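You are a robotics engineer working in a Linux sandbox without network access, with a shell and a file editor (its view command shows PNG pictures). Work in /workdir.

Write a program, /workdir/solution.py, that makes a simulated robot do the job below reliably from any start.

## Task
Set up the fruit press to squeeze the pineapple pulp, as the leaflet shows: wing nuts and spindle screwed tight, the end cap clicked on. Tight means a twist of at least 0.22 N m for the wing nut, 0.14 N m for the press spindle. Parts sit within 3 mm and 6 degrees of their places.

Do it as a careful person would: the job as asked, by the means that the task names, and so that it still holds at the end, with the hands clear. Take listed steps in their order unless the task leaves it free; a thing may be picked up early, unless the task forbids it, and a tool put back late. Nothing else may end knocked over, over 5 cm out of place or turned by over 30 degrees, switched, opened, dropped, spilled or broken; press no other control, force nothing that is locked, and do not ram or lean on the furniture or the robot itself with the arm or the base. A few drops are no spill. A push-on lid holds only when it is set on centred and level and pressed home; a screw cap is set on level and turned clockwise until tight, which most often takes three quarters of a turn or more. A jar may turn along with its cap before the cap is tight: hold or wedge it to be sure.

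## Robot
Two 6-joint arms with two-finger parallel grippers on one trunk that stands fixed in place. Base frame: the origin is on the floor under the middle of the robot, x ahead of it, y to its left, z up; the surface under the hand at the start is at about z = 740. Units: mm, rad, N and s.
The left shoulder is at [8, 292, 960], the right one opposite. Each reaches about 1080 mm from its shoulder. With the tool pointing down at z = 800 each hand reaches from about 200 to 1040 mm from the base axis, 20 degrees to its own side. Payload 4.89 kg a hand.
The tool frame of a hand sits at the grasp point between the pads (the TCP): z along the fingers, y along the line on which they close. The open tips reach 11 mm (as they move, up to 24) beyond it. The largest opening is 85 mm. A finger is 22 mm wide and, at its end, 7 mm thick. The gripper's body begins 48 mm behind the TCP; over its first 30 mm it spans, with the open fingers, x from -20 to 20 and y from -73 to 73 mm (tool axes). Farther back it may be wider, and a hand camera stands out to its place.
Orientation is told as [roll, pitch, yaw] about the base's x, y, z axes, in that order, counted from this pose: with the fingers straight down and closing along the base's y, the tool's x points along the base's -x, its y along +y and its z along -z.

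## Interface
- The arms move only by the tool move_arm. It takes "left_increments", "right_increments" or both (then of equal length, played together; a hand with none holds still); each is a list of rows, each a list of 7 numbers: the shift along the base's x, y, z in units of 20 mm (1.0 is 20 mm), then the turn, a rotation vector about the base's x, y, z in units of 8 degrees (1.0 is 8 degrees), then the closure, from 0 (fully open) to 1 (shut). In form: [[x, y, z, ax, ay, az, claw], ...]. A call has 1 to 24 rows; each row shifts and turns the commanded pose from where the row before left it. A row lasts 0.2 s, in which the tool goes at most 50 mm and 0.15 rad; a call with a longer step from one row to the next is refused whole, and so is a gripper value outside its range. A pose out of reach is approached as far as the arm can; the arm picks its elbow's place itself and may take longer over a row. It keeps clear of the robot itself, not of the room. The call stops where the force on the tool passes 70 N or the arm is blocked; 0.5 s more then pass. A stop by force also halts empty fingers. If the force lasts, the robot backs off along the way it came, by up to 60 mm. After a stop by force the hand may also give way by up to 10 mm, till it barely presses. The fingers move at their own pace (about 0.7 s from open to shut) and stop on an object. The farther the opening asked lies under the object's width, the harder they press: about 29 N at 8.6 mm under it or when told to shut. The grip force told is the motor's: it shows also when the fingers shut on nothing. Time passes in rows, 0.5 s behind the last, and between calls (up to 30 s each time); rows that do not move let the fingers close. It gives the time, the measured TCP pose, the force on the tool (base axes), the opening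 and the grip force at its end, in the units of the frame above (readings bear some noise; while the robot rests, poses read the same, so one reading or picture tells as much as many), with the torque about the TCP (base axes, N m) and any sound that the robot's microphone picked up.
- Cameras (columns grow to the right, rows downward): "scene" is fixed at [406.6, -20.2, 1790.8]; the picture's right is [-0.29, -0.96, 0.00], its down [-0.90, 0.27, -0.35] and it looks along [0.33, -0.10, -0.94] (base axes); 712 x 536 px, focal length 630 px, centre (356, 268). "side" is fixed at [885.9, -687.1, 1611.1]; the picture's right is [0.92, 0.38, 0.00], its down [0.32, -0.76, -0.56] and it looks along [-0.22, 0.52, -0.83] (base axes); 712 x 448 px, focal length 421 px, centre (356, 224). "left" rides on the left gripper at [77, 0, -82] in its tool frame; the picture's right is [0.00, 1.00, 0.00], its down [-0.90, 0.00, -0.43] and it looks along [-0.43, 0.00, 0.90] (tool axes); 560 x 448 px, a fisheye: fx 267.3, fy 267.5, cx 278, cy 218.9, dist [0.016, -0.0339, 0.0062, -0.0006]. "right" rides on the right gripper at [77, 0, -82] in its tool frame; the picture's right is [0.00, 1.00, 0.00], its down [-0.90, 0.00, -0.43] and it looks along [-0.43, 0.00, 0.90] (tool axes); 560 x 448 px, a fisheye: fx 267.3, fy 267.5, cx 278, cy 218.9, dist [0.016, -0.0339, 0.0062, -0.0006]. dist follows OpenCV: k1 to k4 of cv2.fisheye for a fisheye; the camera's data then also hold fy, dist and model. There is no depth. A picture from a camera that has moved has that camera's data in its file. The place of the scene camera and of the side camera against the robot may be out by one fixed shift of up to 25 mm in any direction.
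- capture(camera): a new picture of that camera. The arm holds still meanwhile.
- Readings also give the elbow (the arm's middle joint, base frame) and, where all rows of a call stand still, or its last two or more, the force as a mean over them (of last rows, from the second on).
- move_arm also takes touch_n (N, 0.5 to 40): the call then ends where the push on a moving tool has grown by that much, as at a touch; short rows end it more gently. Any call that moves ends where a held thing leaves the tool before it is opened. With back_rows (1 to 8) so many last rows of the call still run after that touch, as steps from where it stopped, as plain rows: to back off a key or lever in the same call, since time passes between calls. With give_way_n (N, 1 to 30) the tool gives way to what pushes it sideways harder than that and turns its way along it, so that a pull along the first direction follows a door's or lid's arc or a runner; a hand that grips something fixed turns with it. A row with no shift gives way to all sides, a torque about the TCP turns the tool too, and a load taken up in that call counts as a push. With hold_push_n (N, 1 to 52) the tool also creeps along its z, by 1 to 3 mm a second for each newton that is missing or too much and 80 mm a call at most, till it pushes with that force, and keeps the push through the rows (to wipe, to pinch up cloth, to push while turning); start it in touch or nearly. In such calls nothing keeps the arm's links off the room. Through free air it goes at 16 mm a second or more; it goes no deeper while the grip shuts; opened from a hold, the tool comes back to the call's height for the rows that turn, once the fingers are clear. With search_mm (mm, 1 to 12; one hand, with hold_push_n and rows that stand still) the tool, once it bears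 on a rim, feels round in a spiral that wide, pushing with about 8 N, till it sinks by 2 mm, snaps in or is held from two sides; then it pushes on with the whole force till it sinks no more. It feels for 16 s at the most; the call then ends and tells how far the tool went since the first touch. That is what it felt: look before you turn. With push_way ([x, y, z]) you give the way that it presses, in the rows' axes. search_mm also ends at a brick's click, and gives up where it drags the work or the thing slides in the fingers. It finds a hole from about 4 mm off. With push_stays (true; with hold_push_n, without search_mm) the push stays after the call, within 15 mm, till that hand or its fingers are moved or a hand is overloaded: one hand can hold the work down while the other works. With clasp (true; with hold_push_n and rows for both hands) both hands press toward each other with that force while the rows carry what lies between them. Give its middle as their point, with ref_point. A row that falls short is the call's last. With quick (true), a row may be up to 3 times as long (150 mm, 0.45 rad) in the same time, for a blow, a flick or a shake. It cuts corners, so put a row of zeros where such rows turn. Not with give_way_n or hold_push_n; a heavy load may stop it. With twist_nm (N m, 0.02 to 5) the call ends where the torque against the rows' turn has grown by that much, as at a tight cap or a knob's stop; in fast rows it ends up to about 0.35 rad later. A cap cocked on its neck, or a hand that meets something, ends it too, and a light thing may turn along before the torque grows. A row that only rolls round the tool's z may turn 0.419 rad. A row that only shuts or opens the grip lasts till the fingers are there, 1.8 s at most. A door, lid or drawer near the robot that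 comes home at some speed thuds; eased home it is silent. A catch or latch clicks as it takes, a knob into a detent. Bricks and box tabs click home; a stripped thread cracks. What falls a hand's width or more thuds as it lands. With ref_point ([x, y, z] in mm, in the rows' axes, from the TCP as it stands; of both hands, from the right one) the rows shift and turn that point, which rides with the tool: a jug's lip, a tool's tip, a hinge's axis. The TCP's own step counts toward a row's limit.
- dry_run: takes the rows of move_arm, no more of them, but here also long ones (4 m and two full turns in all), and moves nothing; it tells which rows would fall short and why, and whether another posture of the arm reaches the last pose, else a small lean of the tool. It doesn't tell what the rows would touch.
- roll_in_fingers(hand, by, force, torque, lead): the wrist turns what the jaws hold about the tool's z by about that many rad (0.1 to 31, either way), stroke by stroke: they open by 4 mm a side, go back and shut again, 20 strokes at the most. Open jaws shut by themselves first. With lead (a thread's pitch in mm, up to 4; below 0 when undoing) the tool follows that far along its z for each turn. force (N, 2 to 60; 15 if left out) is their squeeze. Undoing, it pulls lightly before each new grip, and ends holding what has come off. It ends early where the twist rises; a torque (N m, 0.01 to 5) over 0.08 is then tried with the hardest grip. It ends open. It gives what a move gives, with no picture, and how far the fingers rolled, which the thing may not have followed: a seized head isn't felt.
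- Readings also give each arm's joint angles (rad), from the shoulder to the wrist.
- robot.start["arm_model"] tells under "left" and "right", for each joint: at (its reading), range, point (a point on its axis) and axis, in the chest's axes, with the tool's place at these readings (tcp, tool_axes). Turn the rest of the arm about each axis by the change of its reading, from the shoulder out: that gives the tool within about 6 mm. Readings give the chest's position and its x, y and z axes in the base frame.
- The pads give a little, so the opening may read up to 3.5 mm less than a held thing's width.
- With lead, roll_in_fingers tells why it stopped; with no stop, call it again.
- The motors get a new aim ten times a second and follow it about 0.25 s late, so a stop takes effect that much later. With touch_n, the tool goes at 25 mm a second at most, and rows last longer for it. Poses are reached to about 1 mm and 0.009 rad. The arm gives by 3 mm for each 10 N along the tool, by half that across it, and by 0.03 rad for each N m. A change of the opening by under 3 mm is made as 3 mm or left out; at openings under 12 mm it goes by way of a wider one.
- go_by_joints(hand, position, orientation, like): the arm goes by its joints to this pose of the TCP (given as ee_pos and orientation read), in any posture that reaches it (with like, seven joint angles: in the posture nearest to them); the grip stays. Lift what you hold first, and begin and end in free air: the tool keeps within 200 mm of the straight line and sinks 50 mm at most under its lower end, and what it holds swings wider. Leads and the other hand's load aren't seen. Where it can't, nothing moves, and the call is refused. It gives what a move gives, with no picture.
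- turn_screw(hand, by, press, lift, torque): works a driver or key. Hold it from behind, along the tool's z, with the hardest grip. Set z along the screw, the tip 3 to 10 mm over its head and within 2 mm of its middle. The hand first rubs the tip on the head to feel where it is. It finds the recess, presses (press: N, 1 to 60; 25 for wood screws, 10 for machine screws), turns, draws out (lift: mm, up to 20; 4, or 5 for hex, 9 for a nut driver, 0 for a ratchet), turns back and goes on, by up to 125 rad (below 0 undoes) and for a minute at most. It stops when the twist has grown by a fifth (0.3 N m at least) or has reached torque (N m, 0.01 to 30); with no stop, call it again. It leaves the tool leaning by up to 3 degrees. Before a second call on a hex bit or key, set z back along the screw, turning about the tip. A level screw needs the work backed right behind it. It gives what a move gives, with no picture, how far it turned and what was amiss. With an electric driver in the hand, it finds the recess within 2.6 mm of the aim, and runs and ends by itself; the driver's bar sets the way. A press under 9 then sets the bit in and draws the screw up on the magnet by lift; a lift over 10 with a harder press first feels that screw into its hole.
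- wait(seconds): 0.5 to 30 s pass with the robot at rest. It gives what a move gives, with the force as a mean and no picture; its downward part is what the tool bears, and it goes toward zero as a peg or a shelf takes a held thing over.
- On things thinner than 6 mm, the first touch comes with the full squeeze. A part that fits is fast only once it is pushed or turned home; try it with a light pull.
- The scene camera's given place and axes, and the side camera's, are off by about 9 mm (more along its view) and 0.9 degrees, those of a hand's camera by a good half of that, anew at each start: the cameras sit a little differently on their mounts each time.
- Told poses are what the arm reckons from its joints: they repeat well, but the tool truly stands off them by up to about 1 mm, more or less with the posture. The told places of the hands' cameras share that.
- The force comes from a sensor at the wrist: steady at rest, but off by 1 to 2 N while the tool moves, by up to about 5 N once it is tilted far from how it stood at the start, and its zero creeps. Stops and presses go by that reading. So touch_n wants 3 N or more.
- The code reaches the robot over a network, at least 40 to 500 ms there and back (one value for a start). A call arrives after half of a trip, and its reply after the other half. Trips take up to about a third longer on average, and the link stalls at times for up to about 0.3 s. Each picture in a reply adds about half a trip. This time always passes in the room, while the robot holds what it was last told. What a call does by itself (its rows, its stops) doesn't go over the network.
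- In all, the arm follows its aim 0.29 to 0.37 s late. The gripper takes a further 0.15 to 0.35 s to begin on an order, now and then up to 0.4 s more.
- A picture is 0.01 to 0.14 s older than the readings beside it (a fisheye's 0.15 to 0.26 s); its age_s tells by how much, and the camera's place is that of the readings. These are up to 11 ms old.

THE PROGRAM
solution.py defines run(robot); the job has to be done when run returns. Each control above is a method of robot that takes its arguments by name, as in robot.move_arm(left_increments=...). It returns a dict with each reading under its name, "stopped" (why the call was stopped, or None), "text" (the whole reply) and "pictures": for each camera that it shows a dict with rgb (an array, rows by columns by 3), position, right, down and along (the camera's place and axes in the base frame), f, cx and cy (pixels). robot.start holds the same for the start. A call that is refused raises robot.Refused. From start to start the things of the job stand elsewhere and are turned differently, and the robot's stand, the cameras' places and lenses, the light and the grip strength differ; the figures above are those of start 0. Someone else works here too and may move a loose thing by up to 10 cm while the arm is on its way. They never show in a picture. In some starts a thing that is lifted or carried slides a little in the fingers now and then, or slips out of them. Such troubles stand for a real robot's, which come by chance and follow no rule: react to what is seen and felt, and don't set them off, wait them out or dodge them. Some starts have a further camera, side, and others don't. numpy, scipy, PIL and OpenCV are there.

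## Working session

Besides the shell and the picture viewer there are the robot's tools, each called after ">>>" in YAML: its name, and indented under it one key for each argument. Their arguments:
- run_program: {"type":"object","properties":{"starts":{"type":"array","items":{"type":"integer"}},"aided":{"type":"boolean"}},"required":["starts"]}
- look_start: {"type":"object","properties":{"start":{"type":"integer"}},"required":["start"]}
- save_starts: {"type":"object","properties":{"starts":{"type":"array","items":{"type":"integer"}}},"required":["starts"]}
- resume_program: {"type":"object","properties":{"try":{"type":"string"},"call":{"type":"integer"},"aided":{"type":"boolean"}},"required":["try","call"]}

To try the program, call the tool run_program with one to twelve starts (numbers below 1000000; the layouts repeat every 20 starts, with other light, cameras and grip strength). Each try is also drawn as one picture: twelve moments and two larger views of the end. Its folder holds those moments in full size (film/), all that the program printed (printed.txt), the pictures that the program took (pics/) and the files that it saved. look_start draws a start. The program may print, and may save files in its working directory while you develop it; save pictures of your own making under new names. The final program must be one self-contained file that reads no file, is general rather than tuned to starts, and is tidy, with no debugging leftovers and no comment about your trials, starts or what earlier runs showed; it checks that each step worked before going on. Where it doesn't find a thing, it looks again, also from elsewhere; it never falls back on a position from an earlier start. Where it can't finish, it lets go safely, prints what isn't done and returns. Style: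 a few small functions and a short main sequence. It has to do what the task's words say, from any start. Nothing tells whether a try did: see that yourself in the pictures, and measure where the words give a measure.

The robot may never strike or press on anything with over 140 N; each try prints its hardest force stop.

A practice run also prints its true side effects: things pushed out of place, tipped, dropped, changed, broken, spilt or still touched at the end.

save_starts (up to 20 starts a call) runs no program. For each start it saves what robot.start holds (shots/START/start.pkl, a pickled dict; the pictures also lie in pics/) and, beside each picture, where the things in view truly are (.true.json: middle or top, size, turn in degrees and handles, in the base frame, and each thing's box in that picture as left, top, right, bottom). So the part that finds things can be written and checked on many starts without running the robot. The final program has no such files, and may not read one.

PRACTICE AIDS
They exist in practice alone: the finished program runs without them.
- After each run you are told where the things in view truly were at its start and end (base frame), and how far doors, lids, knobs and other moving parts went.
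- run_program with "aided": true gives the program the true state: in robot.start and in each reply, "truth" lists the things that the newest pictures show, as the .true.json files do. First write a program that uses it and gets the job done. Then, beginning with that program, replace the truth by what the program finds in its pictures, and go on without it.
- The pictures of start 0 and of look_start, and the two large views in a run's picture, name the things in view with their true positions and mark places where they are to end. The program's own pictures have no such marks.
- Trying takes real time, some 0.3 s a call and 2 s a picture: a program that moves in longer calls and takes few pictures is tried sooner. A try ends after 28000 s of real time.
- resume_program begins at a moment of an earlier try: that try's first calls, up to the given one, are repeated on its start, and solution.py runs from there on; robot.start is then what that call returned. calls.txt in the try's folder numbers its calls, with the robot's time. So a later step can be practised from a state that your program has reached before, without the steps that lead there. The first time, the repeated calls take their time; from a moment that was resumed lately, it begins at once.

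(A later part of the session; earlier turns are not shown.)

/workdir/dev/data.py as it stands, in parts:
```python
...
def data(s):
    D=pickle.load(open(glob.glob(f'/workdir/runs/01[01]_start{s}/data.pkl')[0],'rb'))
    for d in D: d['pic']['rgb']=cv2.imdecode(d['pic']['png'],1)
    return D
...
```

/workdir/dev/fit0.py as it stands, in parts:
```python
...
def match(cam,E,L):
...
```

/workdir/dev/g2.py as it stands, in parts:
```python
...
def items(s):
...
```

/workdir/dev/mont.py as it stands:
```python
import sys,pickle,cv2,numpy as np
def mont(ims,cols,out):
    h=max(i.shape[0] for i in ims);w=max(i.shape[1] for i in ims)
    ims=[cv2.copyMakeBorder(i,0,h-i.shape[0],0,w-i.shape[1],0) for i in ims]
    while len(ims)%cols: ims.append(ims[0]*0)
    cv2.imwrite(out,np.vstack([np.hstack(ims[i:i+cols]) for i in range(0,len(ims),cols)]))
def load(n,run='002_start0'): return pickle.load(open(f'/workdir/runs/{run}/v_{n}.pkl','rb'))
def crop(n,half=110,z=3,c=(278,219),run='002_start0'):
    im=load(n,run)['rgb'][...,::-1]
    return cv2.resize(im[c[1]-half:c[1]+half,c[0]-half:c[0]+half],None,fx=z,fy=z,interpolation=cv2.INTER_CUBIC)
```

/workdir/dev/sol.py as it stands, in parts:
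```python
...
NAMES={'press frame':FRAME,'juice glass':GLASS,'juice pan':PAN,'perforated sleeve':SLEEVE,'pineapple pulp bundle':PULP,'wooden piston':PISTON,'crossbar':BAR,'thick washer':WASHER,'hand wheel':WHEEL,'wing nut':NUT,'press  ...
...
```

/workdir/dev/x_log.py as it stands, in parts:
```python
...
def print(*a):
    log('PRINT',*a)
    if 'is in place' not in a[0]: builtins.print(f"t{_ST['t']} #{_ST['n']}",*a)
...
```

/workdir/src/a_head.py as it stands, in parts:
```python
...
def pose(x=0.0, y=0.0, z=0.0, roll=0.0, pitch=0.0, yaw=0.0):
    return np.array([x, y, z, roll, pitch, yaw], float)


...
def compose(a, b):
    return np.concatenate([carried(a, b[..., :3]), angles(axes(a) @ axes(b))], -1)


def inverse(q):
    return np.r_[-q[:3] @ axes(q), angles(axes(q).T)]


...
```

```bash
cd /workdir; cat dev/x_log.py; echo ------; cat dev/v6.py; echo ------; cat dev/sol.py dev/data.py
```

```text
# ================= development logging
import pickle,traceback,builtins,os
_LOG=open('log.txt','w');_ST=dict(n=0,truth=[],t=0,pic=0,bench=None)
def log(*a): builtins.print(*a,file=_LOG,flush=True)
def _f(q,n=1): return '['+' '.join(f'{v:.{n}f}' for v in np.atleast_1d(q))+']'
_TN={'frame':'press frame','glass':'juice glass','pan':'juice pan','sleeve':'perforated sleeve','pulp':'pineapple pulp bundle','piston':'wooden piston','crossbar':'crossbar','washer':'thick washer','wheel':'hand wheel','wing nut':'wing nut','spindle':'press spindle','cap':'end cap','board':'parts board','saucer':'small saucer','block':'spindle block'}
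def _true(part,q):
    T=[t for t in _ST['truth'] if t['name']==_TN[part.name]]
    if not T: return ''
    t=min(T,key=lambda t:apart(np.array(t['centre']),q));p=pose(*t['centre'][:2],t['foot_top_z'][0],yaw=t['yaw'])
    p=compose(p,pose(y=33 if part is FRAME else 16 if part is PAN else 0))
    return f" TRUE{_f(p[[0,1,2,5]])} top{t['foot_top_z'][1]} tilt{t['tilt']}"
class _Robot:
    def __init__(s,r): s.r=r;s.start=r.start;s.Refused=r.Refused
    def capture(s,**k):
        r=s.r.capture(**k);_ST['n']+=1;_ST['truth']=r.get('truth',[]);_ST['pic']=_ST['n'];log(f"#{_ST['n']} capture {k['camera']}");return r
    def move_arm(s,**k):
        r=s.r.move_arm(**k);_ST['n']+=1;n='left' if 'left_increments' in k else 'right';rows=np.array(k[n+'_increments']);_ST['t']=r['t']
        extra=[l.replace('the commanded pose now lies on the row\'s line, as far along as the tool got','') for l in r['text'].split('\n') if not l.startswith(('left','right','chest','t:'))]
        log(f"#{_ST['n']} t{r['t']} {n[0].upper()} {len(rows)}r d{_f(rows[:,:3].sum(0)*20)} a{_f(rows[:,3:6].sum(0)*8)}",*[f'{a}={b if np.ndim(b) else round(b,2)}' for a,b in k.items() if 'incr' not in a and a!='push_way'],f"-> {_f(r[n+'_ee_pos'])}{_f(np.degrees(r[n+'_orientation']))} F{_f(r[n+'_ft_force'])} M{_f(r[n+'_moment'],2)} w{r[n+'_opening']} g{r[n+'_finger_force']}",*extra)
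        if 'left the tool' in r['text'] and '_drops' not in globals():
            s.r.wait(seconds=3);_ST['n']+=1;s.capture(camera='scene')
            for t in _ST['truth']: log('   DROPTRUTH',t['name'],t['centre'],t['foot_top_z'],'tilt',t['tilt'],'yaw',t['yaw'])
        return r
def _draw(v,E,name,label):
    uv=v.project(v.outline(E));c=np.clip(np.round((uv.min(0)+uv.max(0))/2),50,500);half=float(np.clip(np.ptp(uv,axis=0).max()/2+14,45,230));z=200/half
    rgb=v.picture['rgb'][...,::-1].copy();rgb[v.free==0]=rgb[v.free==0]//4*3+np.uint8([50,0,0])
    M=np.array([[z,0,200-z*c[0]],[0,z,200-z*c[1]]]);im=cv2.warpAffine(rgb,M,(400,400),flags=cv2.INTER_CUBIC)
    uv=uv[trace(v,E,1.5)[2]]
    for p in np.clip(uv@M[:,:2].T+M[:,2],-999,999): cv2.circle(im,tuple(int(x) for x in np.round(p*8)),7,(255,0,255),-1,cv2.LINE_AA,3)
    cv2.putText(im,label,(2,14),0,.5,(255,255,0),1,cv2.LINE_AA);cv2.imwrite(name,im)
_refine=refine
def refine(views,edges,q,leeway,*a):
    r=_refine(views,edges,q,leeway,*a)
    if tuple(leeway[:3])==(1,1,0): log(f'   support {_f(r[0][[0,1,2,5]])} moved{_f(r[0][:2]-q[:2])} {r[1]:.2f}')
    _ST.setdefault('shares',[]).append(round(float(r[1]),2));_ST['last']=r;return r
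_locate=locate
def locate(views,part,near,spread,*a,**k):
    _ST['shares']=[];q=_locate(views,part,near,spread,*a,**k)
    log(f"   locate {part.name} in {len(views)} spread {spread} shares {_f(_ST['shares'],2)}",'NONE' if q is None else f'{_f(q[[0,1,2,5]])} moved{_f(np.r_[q[:2]-near[:2],wrap(q[5]-near[5])]) if np.max(spread)<200 else ""}',_true(part,near if q is None else q) if len(views)<4 else '')
    if len(views)<=2: _draw(views[-1],moved(part.edges,near if q is None else q),f"o_{_ST['pic']:03d}_{part.name[:4]}.jpg",f"{_ST['pic']} {part.name} {_ST['shares']}")
    return q
_sightings=sightings
def sightings(views,part,near,spread,*a):
    r=_sightings(views,part,near,spread,*a)
    if np.max(spread)>100 and np.max(spread)<200: log('   sightings',part.name,*[f'{m:.2f}/{s:.2f}{_f(q,0)}' for m,q,s in r if s>.35],_true(part,near))
    return r
_look=Bench.look
def _blook(s,hand):
    v=_look(s,hand)
    pickle.dump(dict(part=hand.load and hand.load.part.name,hold=hand.hold,q=v.q,w=float(hand.read('opening')),arm=hand.name,mount=hand.mount,pic={k:x for k,x in v.picture.items() if k!='rgb'},png=cv2.imencode('.png',v.picture['rgb'])[1],truth=_ST['truth'],things=[(t.part.name,t.q,t.fitted) for t in s.things]),open(f"{'h' if hand.load else 'e'}_{_ST['pic']:03d}.pkl",'wb'))
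    return v
Bench.look=_blook
_mh=measure_hold
def measure_hold(hand,view,*a):
    h=hand.hold.copy();free=view.free.copy();part=hand.load.part;_ST['shares']=[];share=_mh(hand,view,*a)
    at=compose(view.q,hand.hold);d=np.r_[hand.hold[:3]-h[:3],wrap(hand.hold[3:]-h[3:])]
    log(f"   hold {part.name} share {share:.2f} stay {_ST['shares'][0]:.2f} {_f(hand.hold)}",f"change {_f(d)}" if abs(d).max()>0 else '',f"at{_f(at)}",_true(part,at))
    free,view.free=view.free,free;_draw(view,moved(part.edges,at),f"o_{_ST['pic']:03d}_held.jpg",f"{_ST['pic']} held {share:.2f}");view.free=free
    return share
_cg=choose_grasp
def choose_grasp(*a):
    r=_cg(*a);log(f"== {a[1].part.name} at {_f(a[2],0)}:",r and f"{r[0].name} grasp{_f(r[1])} yaw {r[2]:.0f}");return r
_lower=lower
def lower(hand,goal,step,*a,**k):
    log(f"   lower {step.part.name} goal{_f(goal)}");r=_lower(hand,goal,step,*a,**k);log(f"   lowered {step.part.name} {r} off{_f(hand.pose-goal)}");return r
_cal=calibrate
def calibrate(hand,*a):
    r=_cal(hand,*a);log(f'   mount {hand.name} {_f(hand.mount,2)} frame{_f(r)}');return r
_binit=Bench.__init__
def _init(s,r): _binit(s,r);_ST['bench']=s
Bench.__init__=_init
def print(*a):
    log('PRINT',*a)
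    if 'is in place' not in a[0]: builtins.print(f"t{_ST['t']} #{_ST['n']}",*a)
_run=run
def run(robot):
    try: _run(_Robot(robot))
    except Exception: log(traceback.format_exc());builtins.print(traceback.format_exc()[-600:])
------
from data import *
import sys,time
from multiprocessing import Pool
M=pickle.load(open('mounts_best.pkl','rb'))
_r=refine
import sol
def one(s):
    cv2.setNumThreads(1)
    D=data(s);H=hands();o=f'{s:2d}';t0=time.time()
    for n,h in H.items(): h.mount=M[s][n]
    ds=[d for d in D if d['tag'] in('survey','calib')];V=views(ds,H,lambda d:1);T=alltruth(ds)
    for part,tp in[(GLASS,GLASS),(PAN,PAN),(SAUCER,PULP),(SLEEVE,SLEEVE),(PISTON,PISTON),(BAR,BAR),(BOARD,BOARD),(BLOCK,SPINDLE),(WHEEL,WHEEL)]:
        got=[]
        def rf(*a): r=_r(*a);got.append(r);return r
        sol.refine=rf
        x=locate(V,part,pose(690,-50,TABLE),(350,620),least=0);q=[q for p,q in T if p is tp]
        if not q: q=[q for p,q in alltruth(D) if p is tp]
        ok=lambda x:apart(x,q[0])<8 and abs(wrap(x[5]-q[0][5],part.period or 1))<8
        o+=f' {part.name[:3]} '+('' if ok(x) else 'XXX')+f"{max([s for x,s in got if ok(x)],default=0):.2f}/{max([s for x,s in got if not ok(x)],default=0):.2f}".replace('0.','.')
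    return o+f' {time.time()-t0:.0f}s'
if __name__=='__main__':
    for o in Pool(2).imap(one,range(20)): print(o,flush=True)
------
import glob
exec(''.join(open(f).read() for f in sorted(glob.glob('/workdir/src/[a-z]_*.py'))))
NAMES={'press frame':FRAME,'juice glass':GLASS,'juice pan':PAN,'perforated sleeve':SLEEVE,'pineapple pulp bundle':PULP,'wooden piston':PISTON,'crossbar':BAR,'thick washer':WASHER,'hand wheel':WHEEL,'wing nut':NUT,'press spindle':SPINDLE,'end cap':CAP,'parts board':BOARD}
def from_truth(T):
    out=[]
    for t in T:
        if t['name'] not in NAMES: continue
        p=NAMES[t['name']];q=pose(*t['centre'][:2],t['foot_top_z'][0],yaw=t['yaw'])
        if p is FRAME: q=compose(q,pose(y=33))
        if p is PAN: q=compose(q,pose(y=16))
        out.append((p,q))
    return out
class Fake: start={}
from sol import *
import pickle,functools
from mont import mont
@functools.lru_cache(3)
def data(s):
    D=pickle.load(open(glob.glob(f'/workdir/runs/01[01]_start{s}/data.pkl')[0],'rb'))
    for d in D: d['pic']['rgb']=cv2.imdecode(d['pic']['png'],1)
    return D
def hands(): return {n:Hand(Fake,n) for n in('left','right')}
def views(D,H,f): return [View(d['pic'],H[d['arm']],d['q'],d['w']) for d in D if f(d)]
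def alltruth(ds):
    T=[]
    for d in ds:
        for p,q in from_truth(d['truth']):
            T=[t for t in T if not(t[0] is p and(p not in(WASHER,NUT) or apart(t[1],q)<20))]+[(p,q)]
    return T
def draw(v,E,size=400,half=None,mask=False,dots=True,label=''):
    uv=v.project(v.outline(E));c=np.round((uv.min(0)+uv.max(0))/2)
    half=half or np.ptp(uv,axis=0).max()/2+10;z=size/2/half
    rgb=v.picture['rgb'][...,::-1].copy()
    if mask: rgb[v.free==0]=rgb[v.free==0]//2+np.uint8([100,0,0])
    M=np.array([[z,0,size/2-z*c[0]],[0,z,size/2-z*c[1]]]);im=cv2.warpAffine(rgb,M,(size,size),flags=cv2.INTER_CUBIC)
    if dots:
        for p in uv@M[:,:2].T+M[:,2]: cv2.circle(im,tuple(int(x) for x in np.round(p*8)),8,(255,0,255),-1,cv2.LINE_AA,3)
    cv2.putText(im,label,(2,14),0,.5,(255,0,0),1,cv2.LINE_AA)
    return im
```

```bash
cd /workdir; cat dev/tb.py; echo ------; cat dev/tb2.py; echo ------; cat dev/dd.py; echo -----; cat dev/x_drop.py; echo ----; cat dev/s.sh dev/m.sh; ls runs | tail -40
```

```text
from dd import *
import sys,time
from multiprocessing import Pool
def middle(part): return pose(z=max(b[5] for b in part.blocks)/2)
def tumbles(part,floors,count):
    random=np.random.default_rng(0)
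    tilt=abs(wrap(random.choice((0,0,90,125,180),count)+random.normal(0,22,count)))
    turn=Rotation.from_euler('ZXZ',np.c_[random.uniform(0,360,count),tilt,random.uniform(0,360,count)],degrees=True).as_matrix()
    q=np.c_[-turn@middle(part)[:3],angles(turn)]
    E=moved(part.edges[::3],q)
    q[:,2]+=random.choice(floors,count)-(E[...,2]-abs(E[...,6])*np.hypot(E[...,3],E[...,4])).min(1)
    return q
def floors(d,near):
    return [0]+[q[2]+z-TABLE for p,q in d['T'] for z in p.floors if apart(q,near)<p.size+150]
def tumbled(views,part,near,spread,fl,count,n):
    cell=float(np.clip(part.size/15,1.5,3))
    places=search(views,part,near,(spread,spread),cell,tumbles(part,fl,n),count)
    m=middle(part);edges=moved(part.edges,-m);out=[]
    for score,q in places:
        t=400/max(part.size,m[2])
        q,share=explore(views,edges,compose(q,m),(4,4,8,t,t,(part.period>0)*25))
        out.append((score,share,rate(views,edges,q[None])[0],q))
    return out
tilt=lambda q:np.degrees(np.arccos(axes(q)[2,2]))
def one(d):
    cv2.setNumThreads(1);t0=time.time();P=PARTS[d['part']];V=dviews(d,'around');near=pose(*d['at'][:2],TABLE);c=np.array(d['true']['centre']);fl=floors(d,near)
    if apart(c,near)>135: near=pose(*(c[:2]+(60,-50)),TABLE)
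    R=tumbled(V,P,near,140,fl,4,8000)
    return f"{d['f'][9:-4]:8s}{P.name[:5]:6s}t{d['true']['tilt']:<4d}"+' '.join(f"{'*' if apart(q,c)<8 else ' '}{a:.2f}/{b:.2f}/{r:.2f} t{tilt(q):<3.0f}"+(f'dz{q[2]-c[2]:+.0f}' if apart(q,c)<8 else '') for a,b,r,q in R).replace('0.','.')+f' {time.time()-t0:.0f}s'
if __name__=='__main__':
    for o in Pool(2).imap(one,drops(cond=lambda d:d['true']['tilt']>8)): print(o,flush=True)
------
from tb import *
import sol
def explain(v,T,r=2):
    for p,q in T:
        E=moved(np.vstack(p.outline),q);pts,px,al,fa=v.meet(E)
        for a,b in zip(px[fa],al[fa]): cv2.line(v.free,np.int32(a-2*b+.5),np.int32(a+2*b+.5),0,r)
def one(d):
    cv2.setNumThreads(1);t0=time.time();P=PARTS[d['part']];near=pose(*d['at'][:2],TABLE);c=np.array(d['true']['centre']);o=f"{d['f'][9:-4]:8s}{P.name[:5]:6s}t{d['true']['tilt']:<4d}"
    if apart(c,near)>135: near=pose(*(c[:2]+(60,-50)),TABLE)
    m=middle(P);cell=float(np.clip(P.size/15,1.5,3))
    for tag,ex in(('around',0),('around',1),('close',0),('close',1)):
        V=dviews(d,tag);fl=floors(d,near)
        if not V: continue
        if ex:
            for v in V: explain(v,d['T'])
        R=search(V,P,near if tag=='around' else pose(*c[:2]+(20,-20),TABLE),(140,140) if tag=='around' else (60,60),cell,tumbles(P,fl,6000),12)
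        k=[i for i,(s,q) in enumerate(R) if apart(compose(q,m),c)<max(8,P.size/4)]
        o+=f" | {k[0] if k else '-':>2} {R[k[0]][0] if k else 0:.2f}/{R[1 if k[:1]==[0] else 0][0]:.2f} t{tilt(R[k[0]][1]) if k else 0:<3.0f}".replace('0.','.')
    return o
if __name__=='__main__':
    for o in Pool(2).imap(one,drops(cond=lambda d:d['true']['tilt']>8 and(d['part'] in('wing nut','spindle','washer') or d['f'][9:-4] in('0/d_03','13/d_02','5/d_03')))): print(o,flush=True)
------
from hd import *
def drops(run='015',cond=lambda d:True):
    for f in sorted(glob.glob(f'/workdir/runs/{run}_start*/d_*.pkl')):
        d=pickle.load(open(f,'rb'));d['f']=f[14:]
        if not d['true'] or d['true']['centre'][2]<700 or not cond(d): continue
        yield d
def dviews(d,tag):
    out=[];things=[(PARTS.get(n) or {'saucer':SAUCER,'block':BLOCK}[n],q) for n,q,_ in d['things']]
    for o in d['views']:
        if o['tag']!=tag: continue
        h=Hand(Fake,o['arm']);h.mount=o['mount'];o['pic']['rgb']=cv2.imdecode(o['png'],1);v=View(o['pic'],h,o['q'],o['w']);v.blocks=obstacles(things);out.append(v)
    d['T']=things
    return out
if __name__=='__main__':
    ims=[]
    for d in drops(cond=lambda d:d['true']['tilt']>8):
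        V=dviews(d,'close') or dviews(d,'around');c=np.array(d['true']['centre']);r=max(d['true']['size'])/2+6
        E=np.c_[c+corners((-r,r),(-r,r),(0,))*.85,np.tile([1,0,0,0,0,0,0],(4,1))]
        ims.append(draw(V[0],E,200,dots=False,label=f"{d['f'][9:-4]} t{d['true']['tilt']}"))
    print(len(ims));ims+=[ims[0]*0]*(-len(ims)%7)
    cv2.imwrite('/tmp/m.png',np.vstack([np.hstack(ims[i:i+7]) for i in range(0,len(ims),7)]))
-----


# ================= development: where do parts land when they fall? (practice only)
def _pack(v,tag): return dict(tag=tag,q=v.q,arm=v.hand.name,mount=v.hand.mount.copy(),w=float(v.hand.read('opening')),pic={k:x for k,x in v.picture.items() if k!='rgb'},png=cv2.imencode('.png',v.picture['rgb'])[1],truth=_ST['truth'])
def _seat(s,step):
    if step.support is FRAME: return compose(s.first(FRAME,True).q,step.seat)
    return compose(_seat(s,next(t for t in STEPS if t.part is step.support)),step.seat)
Bench.seat=_seat
def _drops(robot):
    bench=Bench(robot);bench.survey();rng=np.random.default_rng(int(bench.things[0].q[0]*10));known={}
    things={}
    for step in STEPS: things[id(step)]=next(t for t in bench.things if t.part is step.part and t not in things.values())
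    for n,step in enumerate(STEPS):
        thing=things[id(step)]
        try:
            hand,yaw=pick(bench,step,thing)
            goal=hand.unwound(compose(np.r_[bench.seat(step)[:5],yaw],inverse(hand.hold)));goal=hand.raised(hand.unwound(compose(goal,pose(30,45))),1040)
            way=[hand.pose]+hand.way_up(hand.pose,1040)[1:]+[goal];poses=[way[0]]
            for g in way[1:]:
                d=g-poses[-1];poses+=list(np.linspace(poses[-1],g,int(np.ceil(max(np.linalg.norm(d[:3])/40,np.linalg.norm(d[3:])/8,1)))+1)[1:])
            k=int(rng.integers(0,10)) if rng.random()<.85 else int(rng.integers(0,len(poses)-1));k=min(k,len(poses)-2,21)
            rows=[]
            for i,(a,b) in enumerate(zip(poses[:k+4],poses[1:k+4])):
                t=Rotation.from_matrix(axes(b)@axes(a).T).as_rotvec(degrees=True)
                rows.append([*((b-a)[:3]/20).tolist(),*(t/8).tolist(),float(np.clip(1-(hand.asked if i<k else step.part.grip.width+5)/85,0,1))])
            hand.load=None;hand.reply=robot.move_arm(**{hand.name+'_increments':rows});hand.grip(85)
        except Trouble as why:
            log('TROUBLE',why);k=-1
            if not isinstance(why,Lost): continue
            hand=why.hand;hand.grip(85)
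        at=hand.pose;robot.r.wait(seconds=2);out=[];T={}
        for v in (compose(pose(*at[:2],yaw=t),pose(x=25)) for t in hand.heading(at)+np.array([-120,0,120])):
            try: out.append(_pack(bench.look_from(hand,hand.unwound(v)),'around'))
            except Trouble as why: log('TROUBLE',why)
        robot.capture(camera='scene');seen=[t for o in out for t in o['truth']]+_ST['truth']
        mine=[t for t in seen if t['name']==_TN[step.part.name] and all(apart(np.array(t['centre']),o.q)>6 for o in bench.things if o is not thing and o.part is step.part)]
        t=min(mine,key=lambda t:apart(np.array(t['centre']),at),default=None)
        log('DROP',step.part.name,'k',k,'hand',_f(at[:3],0),'from',_f(thing.q[:2],0),'->',t and (t['centre'],t['foot_top_z'],'tilt',t['tilt'],'yaw',t['yaw'],'dist',round(apart(np.array(t['centre']),at))))
        if t:
            c=np.array(t['centre']);thing.q=pose(*c[:2],t['foot_top_z'][0],yaw=t['yaw'])
            if step.part is PAN: thing.q=compose(thing.q,pose(y=16))
            top=max([c[2]+40]+[b[8] for b,g in zip(bench.blocks(),outside(bench.blocks(),c[0],c[1])) if g<130])
            for turn in hand.heading(c)+np.array([-50,50]) if c[2]>700 else ():
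                try: bench.travel(hand,hand.raised(pose(*c[:2],yaw=turn),top+50));out.append(_pack(bench.look(hand),'close'))
                except Trouble as why: log('TROUBLE',why)
        pickle.dump(dict(part=step.part.name,at=at,true=t,views=out,things=[(t.part.name,t.q,t.fitted) for t in bench.things if t is not thing]),open(f'd_{n:02d}.pkl','wb'))
    for hand in bench.hands: bench.park(hand)
def run(robot):
    try: _drops(_Robot(robot))
    except Exception: log(traceback.format_exc());builtins.print(traceback.format_exc()[-600:])
----
#!/bin/sh
# compact log: s.sh RUN [from-line-pattern]
grep -v -E '^#[0-9]+ (t|capture)|in 1[0-9] spread|^   lower ' runs/$1/log.txt | sed -e 's/ in 1 spread / /' -e 's/ shares / /' -e 's/   locate/ L/' -e 's/ top[0-9.]* tilt/ t/' -e 's/ 740.0//g' -e 's/-0\.0\b/0/g' -e 's/\b0\.0\b/0/g'
#!/bin/sh
# compact move log: m.sh RUN 'pattern' N [occurrence]
awk -v p="$2" -v n="$3" -v k="${4:-1}" '$0~p{c++; if(c==k) on=n} on>0{print; on--}' runs/$1/log.txt | sed -e 's/stopped in row \([0-9]*\) ([a-z]* hand): the \([a-z]*\).*/STOP\1 \2/' -e 's/-0\.0\b/0/g' -e 's/\b0\.0\b/0/g' -e 's/ t[0-9.]* [LR] / /' -e 's/ d\[0 0 0\]//' -e 's/ a\[0 0 0\]//' -e 's/ -> //' | cut -c1-200
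013_start0
013_start1
013_start16
013_start2
013_start3
013_start4
013_start5
013_start9
014_start10
014_start11
014_start12
014_start13
014_start14
014_start16
014_start2
014_start4
014_start6
014_start7
014_start8
014_start9
015_start0
015_start1
015_start10
015_start13
015_start17
015_start3
015_start5
015_start7
016_start20
016_start21
016_start22
016_start23
016_start24
016_start25
016_start26
016_start27
016_start28
016_start29
016_start30
016_start31
```

```bash
cd /workdir; cp -r src dev/src_016b; cp solution.py dev/solution_016.py; cd dev; (time python3 v6.py) > /tmp/v6.out 2>&1 &
cd /workdir; cat dev/ih.py dev/ihs.py dev/hd.py; cat dev/acc.py
```

```text
from hd import *
import sys,time,collections
from multiprocessing import Pool
def spread(part): return (9,0,9,4,5,7) if part is PAN else (9,0,9,0,6*(part in (BAR,WHEEL)),0)
def job(run):
    rng=np.random.default_rng(1);out=[];blind=None
    for d in held(run):
        P=d['P'];v=d['v'];pads=pose(z=8-fingertip(P.grip.width))
        grasp=d['q'][2]<850 and d['at'][2]<765
        if grasp or blind is None or P is not PAN: blind=d['hold'].copy()
        edges=moved(P.edges,compose(inverse(pads),blind));c=compose(v.q,pads)
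        q,sh=explore([v],edges,c,spread(P));x=compose(inverse(c),q)
        q0,sh0=refine([v],edges,c,np.array(spread(P))/18,(2,1.5))
        pert=pose(*rng.choice([-4,-3,3,4],3)*(1,0,1)*rng.permutation([1,rng.random()])[[0,0,1]])
        q1,sh1=refine([v],edges,compose(q,pert),np.array(spread(P))/18,(2,1.5))
        out.append((P.name,d['f'][14:],x,sh,compose(inverse(c),q0),sh0,sh1,np.linalg.norm(q1[:3]-q[:3])))
    return out
if __name__=='__main__':
    t=time.time();runs=[r.split('/')[-1] for r in sorted(glob.glob('/workdir/runs/01[45]_start*'))]
    R=sum(Pool(2).map(job,runs),[]);pickle.dump(R,open('/tmp/ih.pkl','wb'));print(len(R),time.time()-t)
import pickle,numpy as np,collections
np.set_printoptions(precision=1,suppress=True,linewidth=200)
R=pickle.load(open('/tmp/ih.pkl','rb'));D=collections.defaultdict(list)
for r in R: D[r[0]].append(r)
for k,v in D.items():
    d=np.array([r[2] for r in v if abs(r[2][:3]).max()<2.5]);sh=np.array([r[3] for r in v]);m=np.array([r[3]-r[6] for r in v if r[7]>1.5])
    print(f'{k:9s} n{len(v)} share {np.median(sh):.2f} min {sh.min():.2f} mean',d.mean(0)[[0,2,4]],'sd',d.std(0)[[0,2,4]],f'| gain at a real slide: n{len(m)} pct',np.percentile(m,[0,5,50]).round(2).tolist())
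for r in R:
    if np.linalg.norm(r[2][:3])>1.8 and 'start14/h_0[678]' not in r[1]: print(r[0],r[1],r[2][[0,2,4,5]],f'{r[3]:.2f} stay {r[5]:.2f}',r[4][[0,2]])
from data import *
PARTS={p.name:p for p in NAMES.values()}
TN={p.name:n for n,p in NAMES.items()}
class H: pass
def held(run,names=None):
    out=[]
    for f in sorted(glob.glob(f'/workdir/runs/{run}/h_*.pkl')):
        d=pickle.load(open(f,'rb'));d['f']=f
        if names and d['part'] not in names: continue
        d['pic']['rgb']=cv2.imdecode(d['png'],1);h=Hand(Fake,d['arm']);h.mount=d['mount'];d['hand']=h;d['P']=PARTS[d['part']]
        d['v']=View(d['pic'],h,d['q'],d['w']);d['at']=compose(d['q'],d['hold'])
        T=[(q,t) for t in d['truth'] for p,q in from_truth([t]) if p is d['P']]
        d['true'],d['T']=min(T,key=lambda x:apart(x[0],d['at'])) if T else (None,None)
        out.append(d)
    return out
import sys
sys.path.insert(0,'/workdir/dev')
from data import *
np.set_printoptions(precision=1,suppress=True,linewidth=200)
# true offsets of the fitted parts from their seats (frame axes), from the last truth of each
for r in sorted(glob.glob(f'/workdir/runs/{sys.argv[1]}_start*')):
    T={}
    for f in sorted(glob.glob(r+'/[eh]_*.pkl'),key=lambda f:f[-7:]):
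        d=pickle.load(open(f,'rb'));L=from_truth(d['truth']);fr=[q for p,q in L if p is FRAME]
        for p,q in L:
            if fr and p in(GLASS,PAN,PULP,SLEEVE,PISTON,BAR,SPINDLE): T[p.name]=compose(inverse(fr[0]),q)-pose(y=-104*(p is GLASS))
    print(r[-7:],' '.join(f'{k[:3]}{T[k][:2]}' for k in('glass','pan','pulp','sleeve','piston','crossbar','spindle') if k in T and abs(T[k][:2]).max()<20))
```

View /workdir/start0/pics/000_scene.png

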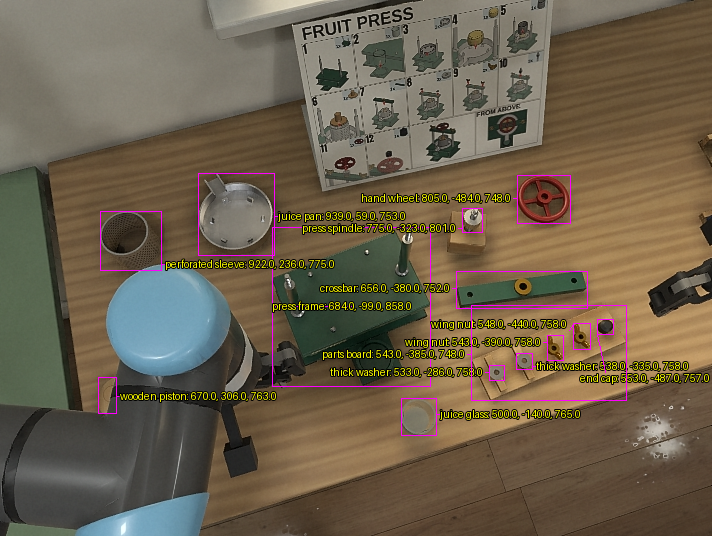

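```bash
cd /workdir; for r in runs/01[346]_start*; do if grep -q "left the tool" $r/log.txt; then echo "== $r"; grep -n -m3 -B0 "left the tool" $r/log.txt | cut -c1-230; p=$(grep -m1 -o "the [a-z ]* has slipped\|Lost.*\|lost.*" $r/log.txt | head -1); echo "   $p"; fi; done
```

```text
== runs/013_start16
785:#614 t1211.9 R 23r d[217.0 460.5 234.9] a[-0.2 -0.2 36.8] -> [620.5 -342.1 1054.1][0.2 -15.0 -9.7] F[-0.8 -1.0 -0.3] M[0.15 -0.12 0.10] w9.7 g0.0 heard: thud stopped in row 9 (right hand): the held thing left the tool; the com
786:PRINT Stopped: the right hand did not arrive (stopped in row 9 (right hand): the held thing left the tool; the commanded pose is now the measured one). Not done: cap.
   
== runs/013_start4
88:#59 t142.2 L 19r d[-160.9 -208.6 224.9] a[0.0 -0.1 -64.2] -> [780.2 230.3 941.2][-0.3 -0.3 38.8] F[-0.1 -0.2 0.0] M[0.01 0.02 -0.02] w0.0 g28.7 heard: thud stopped in row 5 (left hand): the held thing left the tool; the command
89:PRINT Stopped: the left hand did not arrive (stopped in row 5 (left hand): the held thing left the tool; the commanded pose is now the measured one). Not done: pan, pulp, sleeve, piston, crossbar, washer, washer, wing nut, wing
   
== runs/014_start11
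88:#59 t145.6 L 4r d[0.1 -0.0 39.7] a[0.2 0.4 0.2] -> [896.0 305.8 814.5][0.3 0.3 -25.1] F[0.0 0.2 -0.1] M[-0.06 -0.02 -0.02] w0.0 g25.3 stopped in row 4 (left hand): the held thing left the tool; the commanded pose is now the mea
   the pan has slipped
== runs/014_start13
342:#213 t388.0 R 24r d[65.7 215.9 224.5] a[-0.2 0.4 105.9] -> [530.1 -258.9 1040.3][-0.1 0.0 19.8] F[0.8 -0.3 0.1] M[0.04 0.11 -0.02] w5.5 g0.0 heard: thud stopped in row 11 (right hand): the held thing left the tool; the command
   the wing nut has slipped
== runs/014_start6
88:#59 t143.0 L 24r d[-37.3 -189.7 225.3] a[-0.1 0.1 -122.4] -> [775.6 148.7 942.3][0.3 -0.2 114.2] F[1.2 0.3 0.1] M[-0.05 0.16 -0.01] w0.0 g22.4 stopped in row 5 (left hand): the held thing left the tool; the commanded pose is no
   the pan has slipped
== runs/016_start27
574:#428 t973.2 R 22r d[-51.9 403.4 237.1] a[0.1 0.0 39.7] -> [662.1 -256.8 949.8][-0.2 0.0 -0.8] F[0.0 0.7 0.2] M[-0.11 0.01 0.01] w14.1 g0.1 stopped in row 8 (right hand): the held thing left the tool; the commanded pose is now 
   the wheel has slipped
== runs/016_start28
598:#447 t913.2 R 24r d[-53.6 514.6 237.4] a[-0.1 -0.1 36.4] -> [725.8 -110.6 1037.7][0.1 0.3 5.0] F[-0.7 -1.6 0.2] M[0.20 -0.10 -0.01] w14.1 g0.1 heard: thud stopped in row 14 (right hand): the held thing left the tool; the comma
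   the wheel has slipped
== runs/016_start29
256:#163 t350.3 R 4r d[-0.5 0.3 43.3] a[-0.2 0.1 -0.1] -> [631.5 -293.6 805.4][-0.1 -15.1 -16.1] F[0.6 -0.6 1.2] M[0.10 0.13 0.02] w11.5 g0.0 stopped in row 3 (right hand): the held thing left the tool; the commanded pose is now t
   the washer has slipped
```

```bash
cd /workdir; grep -h "^DROP" runs/015_start*/log.txt | python3 -c "
import sys,re,collections
D=collections.defaultdict(list)
for l in sys.stdin:
    m=re.match(r'DROP (.*) k (-?\d+) hand \[(.*?)\] from .* -> (.*)',l)
    t=m.group(4)
    if t.startswith('None'): D[m.group(1)].append((int(m.group(3).split()[2])-740,'none'));continue
    t=eval(t);D[m.group(1)].append((int(m.group(3).split()[2])-740,f't{t[3]}z{t[1][0]-740:.0f}d{t[7]}'))
for k,v in D.items(): print(k,' '.join(f'{h}:{s}' for h,s in sorted(v)))
"; cat /tmp/v6.out
```

```text
glass 165:t86z-8d75 192:t0z0d2 247:t86z-750d299 273:t77z-60775d5125 299:t19z-60751d5064 299:t45z-60761d5131 300:t0z0d1 300:t0z0d202
pan 159:t0z0d46 216:t0z0d76 244:t0z0d45 244:t0z0d76 272:t0z0d45 300:t0z0d76 300:t0z0d87 300:t5z-1d106
pulp 158:t0z5d5 215:t0z5d14 272:t180z0d154 299:t180z5d119 300:t11z-2d193 300:t180z0d346 300:t94z-14d101 301:t0z5d8
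sleeve 174:t0z0d2 174:t71z-7d83 225:t90z-1d94 275:t166z-1d122 275:t89z-8d100 300:t28z-8d75 300:t90z-10d226 300:t90z-12d152
piston 195:t0z0d0 221:t0z0d1 221:t0z0d1 247:t0z0d15 274:t0z0d14 274:t0z0d17 299:t0z0d31 300:t0z0d43
crossbar 154:t0z0d1 154:t0z0d1 183:t0z0d2 242:t0z0d3 242:t173z-6d90 300:t0z0d13 300:t90z70d43 301:t0z0d49
washer 162:t0z16d1 189:t0z16d1 190:t0z16d1 217:t0z16d0 218:t0z16d1 245:t0z8d22 272:t0z16d1 273:t0z16d3 299:t0z0d73 300:t0z16d38 300:t0z16d38 300:t0z16d39 300:t0z16d71 300:t0z8d61 300:t0z8d77 300:t28z-2d60
wing nut 160:t0z8d1 188:t0z8d1 188:t0z8d2 216:t0z8d2 272:t0z8d1 272:t0z8d2 272:t127z1d34 300:t0z0d115 300:t0z0d63 300:t0z8d24 300:t125z-6d61 300:t125z2d31 300:t125z2d81 300:t43z-9d53 300:t90z1d26 301:t0z8d44
spindle 238:t0z5d1 279:t0z5d14 279:t5z3d3 299:t0z5d3 300:t0z45d19 300:t82z-15d60 300:t82z56d86 301:t4z4d9
wheel 215:t0z0d36 244:t0z0d2 300:t0z0d12 300:t0z0d37 300:t0z0d37 300:t0z0d44 300:t0z0d68 300:t180z0d32
cap 189:t0z8d2 189:t0z8d21 244:t138z-745d437 273:t0z8d1 300:t0z70d40 300:t0z8d37 300:t0z8d60 300:t180z-740d81
 0 gla .75/.35 pan .74/.29 sau .67/.38 sle .82/.30 pis .85/.39 cro .94/.42 boa .78/.34 blo .75/.34 whe .79/.50 33s
 1 gla .67/.37 pan .62/.32 sau .64/.43 sle .63/.31 pis .56/.41 cro .76/.49 boa .73/.34 blo .62/.42 whe .70/.43 34s
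 2 gla .74/.34 pan .68/.30 sau .68/.36 sle .75/.27 pis .80/.40 cro .88/.40 boa .74/.32 blo .65/.35 whe .75/.47 35s
 3 gla .68/.32 pan .67/.27 sau .71/.38 sle .68/.26 pis .75/.39 cro .84/.40 boa .73/.30 blo .62/.30 whe .73/.34 34s
```

```bash
cd /workdir; sleep 200; cat /tmp/v6.out; grep -h "DROPTRUTH.*leaflet\|DROPTRUTH" runs/016_start27/log.txt | cut -c1-110; python3 - <<'E'
import json,glob
f=sorted(glob.glob('/workdir/shots/0/**/*.true.json',recursive=True))
print(f[:4])
for t in json.load(open([x for x in f if 'scene' in x][0])) if f else []:
    if isinstance(t,dict) and ('leaf' in t['name'] or 'block' in t['name']): print(t)
E
```

```text
 0 gla .75/.35 pan .74/.29 sau .67/.38 sle .82/.30 pis .85/.39 cro .94/.42 boa .78/.34 blo .75/.34 whe .79/.50 33s
 1 gla .67/.37 pan .62/.32 sau .64/.43 sle .63/.31 pis .56/.41 cro .76/.49 boa .73/.34 blo .62/.42 whe .70/.43 34s
 2 gla .74/.34 pan .68/.30 sau .68/.36 sle .75/.27 pis .80/.40 cro .88/.40 boa .74/.32 blo .65/.35 whe .75/.47 35s
 3 gla .68/.32 pan .67/.27 sau .71/.38 sle .68/.26 pis .75/.39 cro .84/.40 boa .73/.30 blo .62/.30 whe .73/.34 34s
 4 gla .73/.33 pan .67/.33 sau .73/.38 sle .70/.31 pis .78/.41 cro .91/.39 boa .73/.33 blo .66/.34 whe .76/.44 35s
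 5 gla .64/.30 pan XXX.00/.39 sau .66/.40 sle .67/.24 pis .79/.33 cro .88/.40 boa .74/.25 blo .66/.27 whe .73/.44 35s
 6 gla .68/.34 pan .69/.33 sau .70/.45 sle .76/.42 pis .78/.44 cro .83/.37 boa .72/.31 blo .73/.36 whe .75/.43 35s
 7 gla .70/.34 pan .66/.29 sau .76/.36 sle .70/.27 pis .78/.38 cro .84/.39 boa .73/.32 blo .68/.25 whe .63/.44 35s
 8 gla .65/.34 pan .57/.31 sau .63/.41 sle .64/.40 pis .69/.40 cro .78/.37 boa .73/.30 blo .68/.31 whe .70/.39 34s
 9 gla XXX.00/.38 pan .67/.30 sau .70/.44 sle .75/.37 pis .81/.39 cro .86/.39 boa .71/.27 blo .69/.28 whe .71/.42 34s
10 gla .64/.36 pan .56/.32 sau .59/.37 sle .65/.27 pis .64/.40 cro .57/.36 boa .58/.29 blo .53/.33 whe .58/.39 34s
11 gla .67/.32 pan .66/.27 sau .78/.41 sle .74/.25 pis .76/.41 cro .82/.39 boa .74/.24 blo .72/.33 whe .72/.45 32s
12 gla .69/.33 pan .67/.30 sau .69/.37 sle .78/.31 pis .81/.40 cro .89/.45 boa .71/.32 blo .69/.37 whe .72/.46 35s
13 gla .74/.33 pan .67/.29 sau .73/.41 sle .64/.35 pis .80/.45 cro .86/.39 boa .78/.31 blo .71/.36 whe .77/.48 33s
14 gla .61/.29 pan XXX.00/.44 sau .63/.38 sle .67/.27 pis .78/.37 cro .89/.45 boa .73/.31 blo .67/.42 whe .70/.46 34s
15 gla XXX.00/.36 pan .66/.33 sau .67/.37 sle .66/.34 pis .76/.41 cro .82/.35 boa .76/.30 blo .69/.38 whe .73/.38 35s
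16 gla .72/.34 pan .67/.30 sau .69/.41 sle .72/.29 pis .84/.43 cro .91/.43 boa .77/.33 blo .69/.33 whe .80/.41 36s
17 gla .61/.29 pan .64/.28 sau .65/.33 sle .67/.31 pis .76/.38 cro .81/.40 boa .75/.33 blo .65/.35 whe .72/.32 35s
18 gla .70/.31 pan .63/.32 sau .70/.38 sle .46/.41 pis .74/.46 cro .79/.44 boa .72/.34 blo .69/.34 whe .69/.46 34s
19 gla .69/.35 pan .70/.30 sau .74/.38 sle .76/.29 pis .82/.43 cro .87/.48 boa .72/.32 blo .65/.42 whe .78/.35 34s

real	5m46.132s
user	10m56.052s
sys	0m28.402s
   DROPTRUTH press frame [587.0, -54.0, 858.0] [740.0, 976.0] tilt 0 yaw -87.0
   DROPTRUTH juice glass [516.0, -57.0, 771.0] [746.0, 796.0] tilt 0 yaw -42.0
   DROPTRUTH juice pan [605.0, -53.0, 823.0] [810.0, 836.0] tilt 0 yaw -87.0
   DROPTRUTH perforated sleeve [621.0, -52.0, 849.0] [814.0, 884.0] tilt 0 yaw 10.0
   DROPTRUTH wooden piston [621.0, -51.0, 873.0] [850.0, 896.0] tilt 0 yaw 85.0
   DROPTRUTH crossbar [620.0, -52.0, 952.0] [940.0, 964.0] tilt 0 yaw 93.0
   DROPTRUTH thick washer [616.0, 38.0, 960.0] [958.0, 962.0] tilt 0 yaw -75.0
   DROPTRUTH thick washer [624.0, -142.0, 960.0] [958.0, 962.0] tilt 0 yaw -69.0
   DROPTRUTH hand wheel [710.0, -316.0, 771.0] [728.0, 813.0] tilt 33 yaw 17.0
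   DROPTRUTH wing nut [615.0, 37.0, 973.0] [962.0, 983.0] tilt 0 yaw 68.0
   DROPTRUTH wing nut [624.0, -142.0, 973.0] [962.0, 983.0] tilt 0 yaw 90.0
   DROPTRUTH press spindle [620.0, -52.0, 954.0] [898.0, 1010.0] tilt 0 yaw 56.0
   DROPTRUTH end cap [451.0, -420.0, 757.0] [748.0, 767.0] tilt 0 yaw -81.0
   DROPTRUTH spindle block [650.0, -285.0, 762.0] [740.0, 785.0] tilt 0 yaw -115.0
   DROPTRUTH leaflet [860.0, -283.0, 873.0] [740.0, 1005.0] tilt 0 yaw -90.0
   DROPTRUTH parts board [436.0, -319.0, 748.0] [740.0, 756.0] tilt 0 yaw -81.0
['/workdir/shots/0/pics/000_left.true.json', '/workdir/shots/0/pics/000_right.true.json', '/workdir/shots/0/pics/000_scene.true.json', '/workdir/shots/0/pics/000_side.true.json']
```

```bash
cd /workdir/dev; python3 - <<'E'
from data import *
for s in range(20):
    D=pickle.load(open(glob.glob(f'/workdir/runs/01[01]_start{s}/data.pkl')[0],'rb'))
    T={}
    for d in D[:14]:
        for t in d['truth']: T[t['name']]=t
    l=T.get('leaflet');fr=T['press frame']
    known=set(NAMES)|{'leaflet','small saucer','spindle block'}
    print(s,l and (l['centre'],l['size'],l['yaw']),'frame',fr['centre'][:2],fr['yaw'],[(n,T[n]['centre'][:2]) for n in T if n not in known])
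E
```

```text
0 None frame [684.0, -99.0] -84.0 [('end board', [793.0, 665.0])]
1 None frame [661.0, 0.0] -89.0 [('white bearing', [530.0, -685.0])]
2 None frame [671.0, -164.0] -95.0 [('cracker tray', [565.0, 615.0]), ('end board', [787.0, 615.0])]
3 None frame [647.0, -149.0] 102.0 [('cracker tray', [565.0, 615.0]), ('end board', [787.0, 615.0])]
4 None frame [544.0, -31.0] -177.0 [('end board', [787.0, 715.0])]
5 None frame [721.0, -99.0] -94.0 [('end board', [843.0, 665.0])]
6 None frame [733.0, -118.0] -82.0 [('end board', [793.0, 665.0])]
7 None frame [586.0, -54.0] -87.0 [('end board', [737.0, 715.0]), ('white bearing', [430.0, -735.0])]
8 None frame [723.0, 69.0] 93.0 [('white bearing', [580.0, -635.0])]
9 None frame [812.0, -89.0] -107.0 []
10 None frame [514.0, 4.0] -174.0 [('white bearing', [430.0, -685.0])]
11 None frame [666.0, 36.0] 88.0 [('white bearing', [530.0, -635.0])]
12 None frame [721.0, -104.0] -85.0 [('end board', [793.0, 665.0])]
13 None frame [685.0, -3.0] 81.0 [('white bearing', [530.0, -685.0])]
14 None frame [771.0, 58.0] -71.0 [('white bearing', [630.0, -635.0]), ('cracker tray', [715.0, 815.0])]
15 ([919.0, -186.0, 873.0], [420.0, 193.0, 265.0], -95.0) frame [597.0, 60.0] 152.0 [('white bearing', [480.0, -635.0])]
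16 ([1040.0, -217.0, 873.0], [420.0, 193.0, 265.0], -90.0) frame [796.0, 40.0] -85.0 []
17 None frame [645.0, -105.0] -180.0 [('end board', [793.0, 665.0])]
18 None frame [691.0, -135.0] -90.0 [('end board', [893.0, 615.0]), ('cracker tray', [715.0, 615.0])]
19 None frame [791.0, -30.0] -90.0 [('white bearing', [580.0, -685.0])]
```

```bash
cd /workdir/dev; python3 - <<'E'
from data import *
import json
for s in range(20):
    T={}
    for f in glob.glob(f'/workdir/shots/{s}/pics/*.true.json'):
        j=json.load(open(f))
        for t in (j if isinstance(j,list) else j.get('things',[])): T[t['name']]=t
    l=T.get('leaflet')
    if not l: print(s,'none',list(T)[:3]);continue
    L=pose(*l['centre'][:2],yaw=l['yaw'])
    rel=lambda n:np.round(compose(inverse(L),pose(*T[n]['centre'][:2]))[:2]).astype(int).tolist() if n in T else None
    print(s,l['centre'][:2],l['size'],l['yaw'],{n[:9]:rel(n) for n in('hand wheel','press spindle','juice pan','perforated sleeve','press frame','crossbar') if n in T and abs(rel(n)[1])<290 and abs(rel(n)[0])<330})
E
```

```text
0 none ['press frame', 'juice glass', 'juice pan']
1 none ['press frame', 'juice glass', 'juice pan']
2 none ['press frame', 'juice glass', 'juice pan']
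3 none ['press frame', 'juice glass', 'juice pan']
4 [928.0, -298.0] [420.0, 193.0, 265.0] -78.0 {'hand whee': [108, -246], 'press spi': [-213, -164]}
5 none ['press frame', 'juice glass', 'juice pan']
6 none ['press frame', 'juice glass', 'juice pan']
7 none ['press frame', 'juice glass', 'juice pan']
8 none ['press frame', 'juice glass', 'juice pan']
9 none ['press frame', 'juice glass', 'juice pan']
10 [892.0, -331.0] [420.0, 193.0, 265.0] -88.0 {'hand whee': [-64, -196], 'press spi': [-210, -174]}
11 none ['press frame', 'juice glass', 'juice pan']
12 none ['press frame', 'juice glass', 'juice pan']
13 none ['press frame', 'juice glass', 'juice pan']
14 none ['press frame', 'juice glass', 'juice pan']
15 none ['press frame', 'juice glass', 'juice pan']
16 none ['press frame', 'juice glass', 'juice pan']
17 none ['press frame', 'juice glass', 'juice pan']
18 none ['press frame', 'juice glass', 'juice pan']
19 none ['press frame', 'juice glass', 'juice pan']
```

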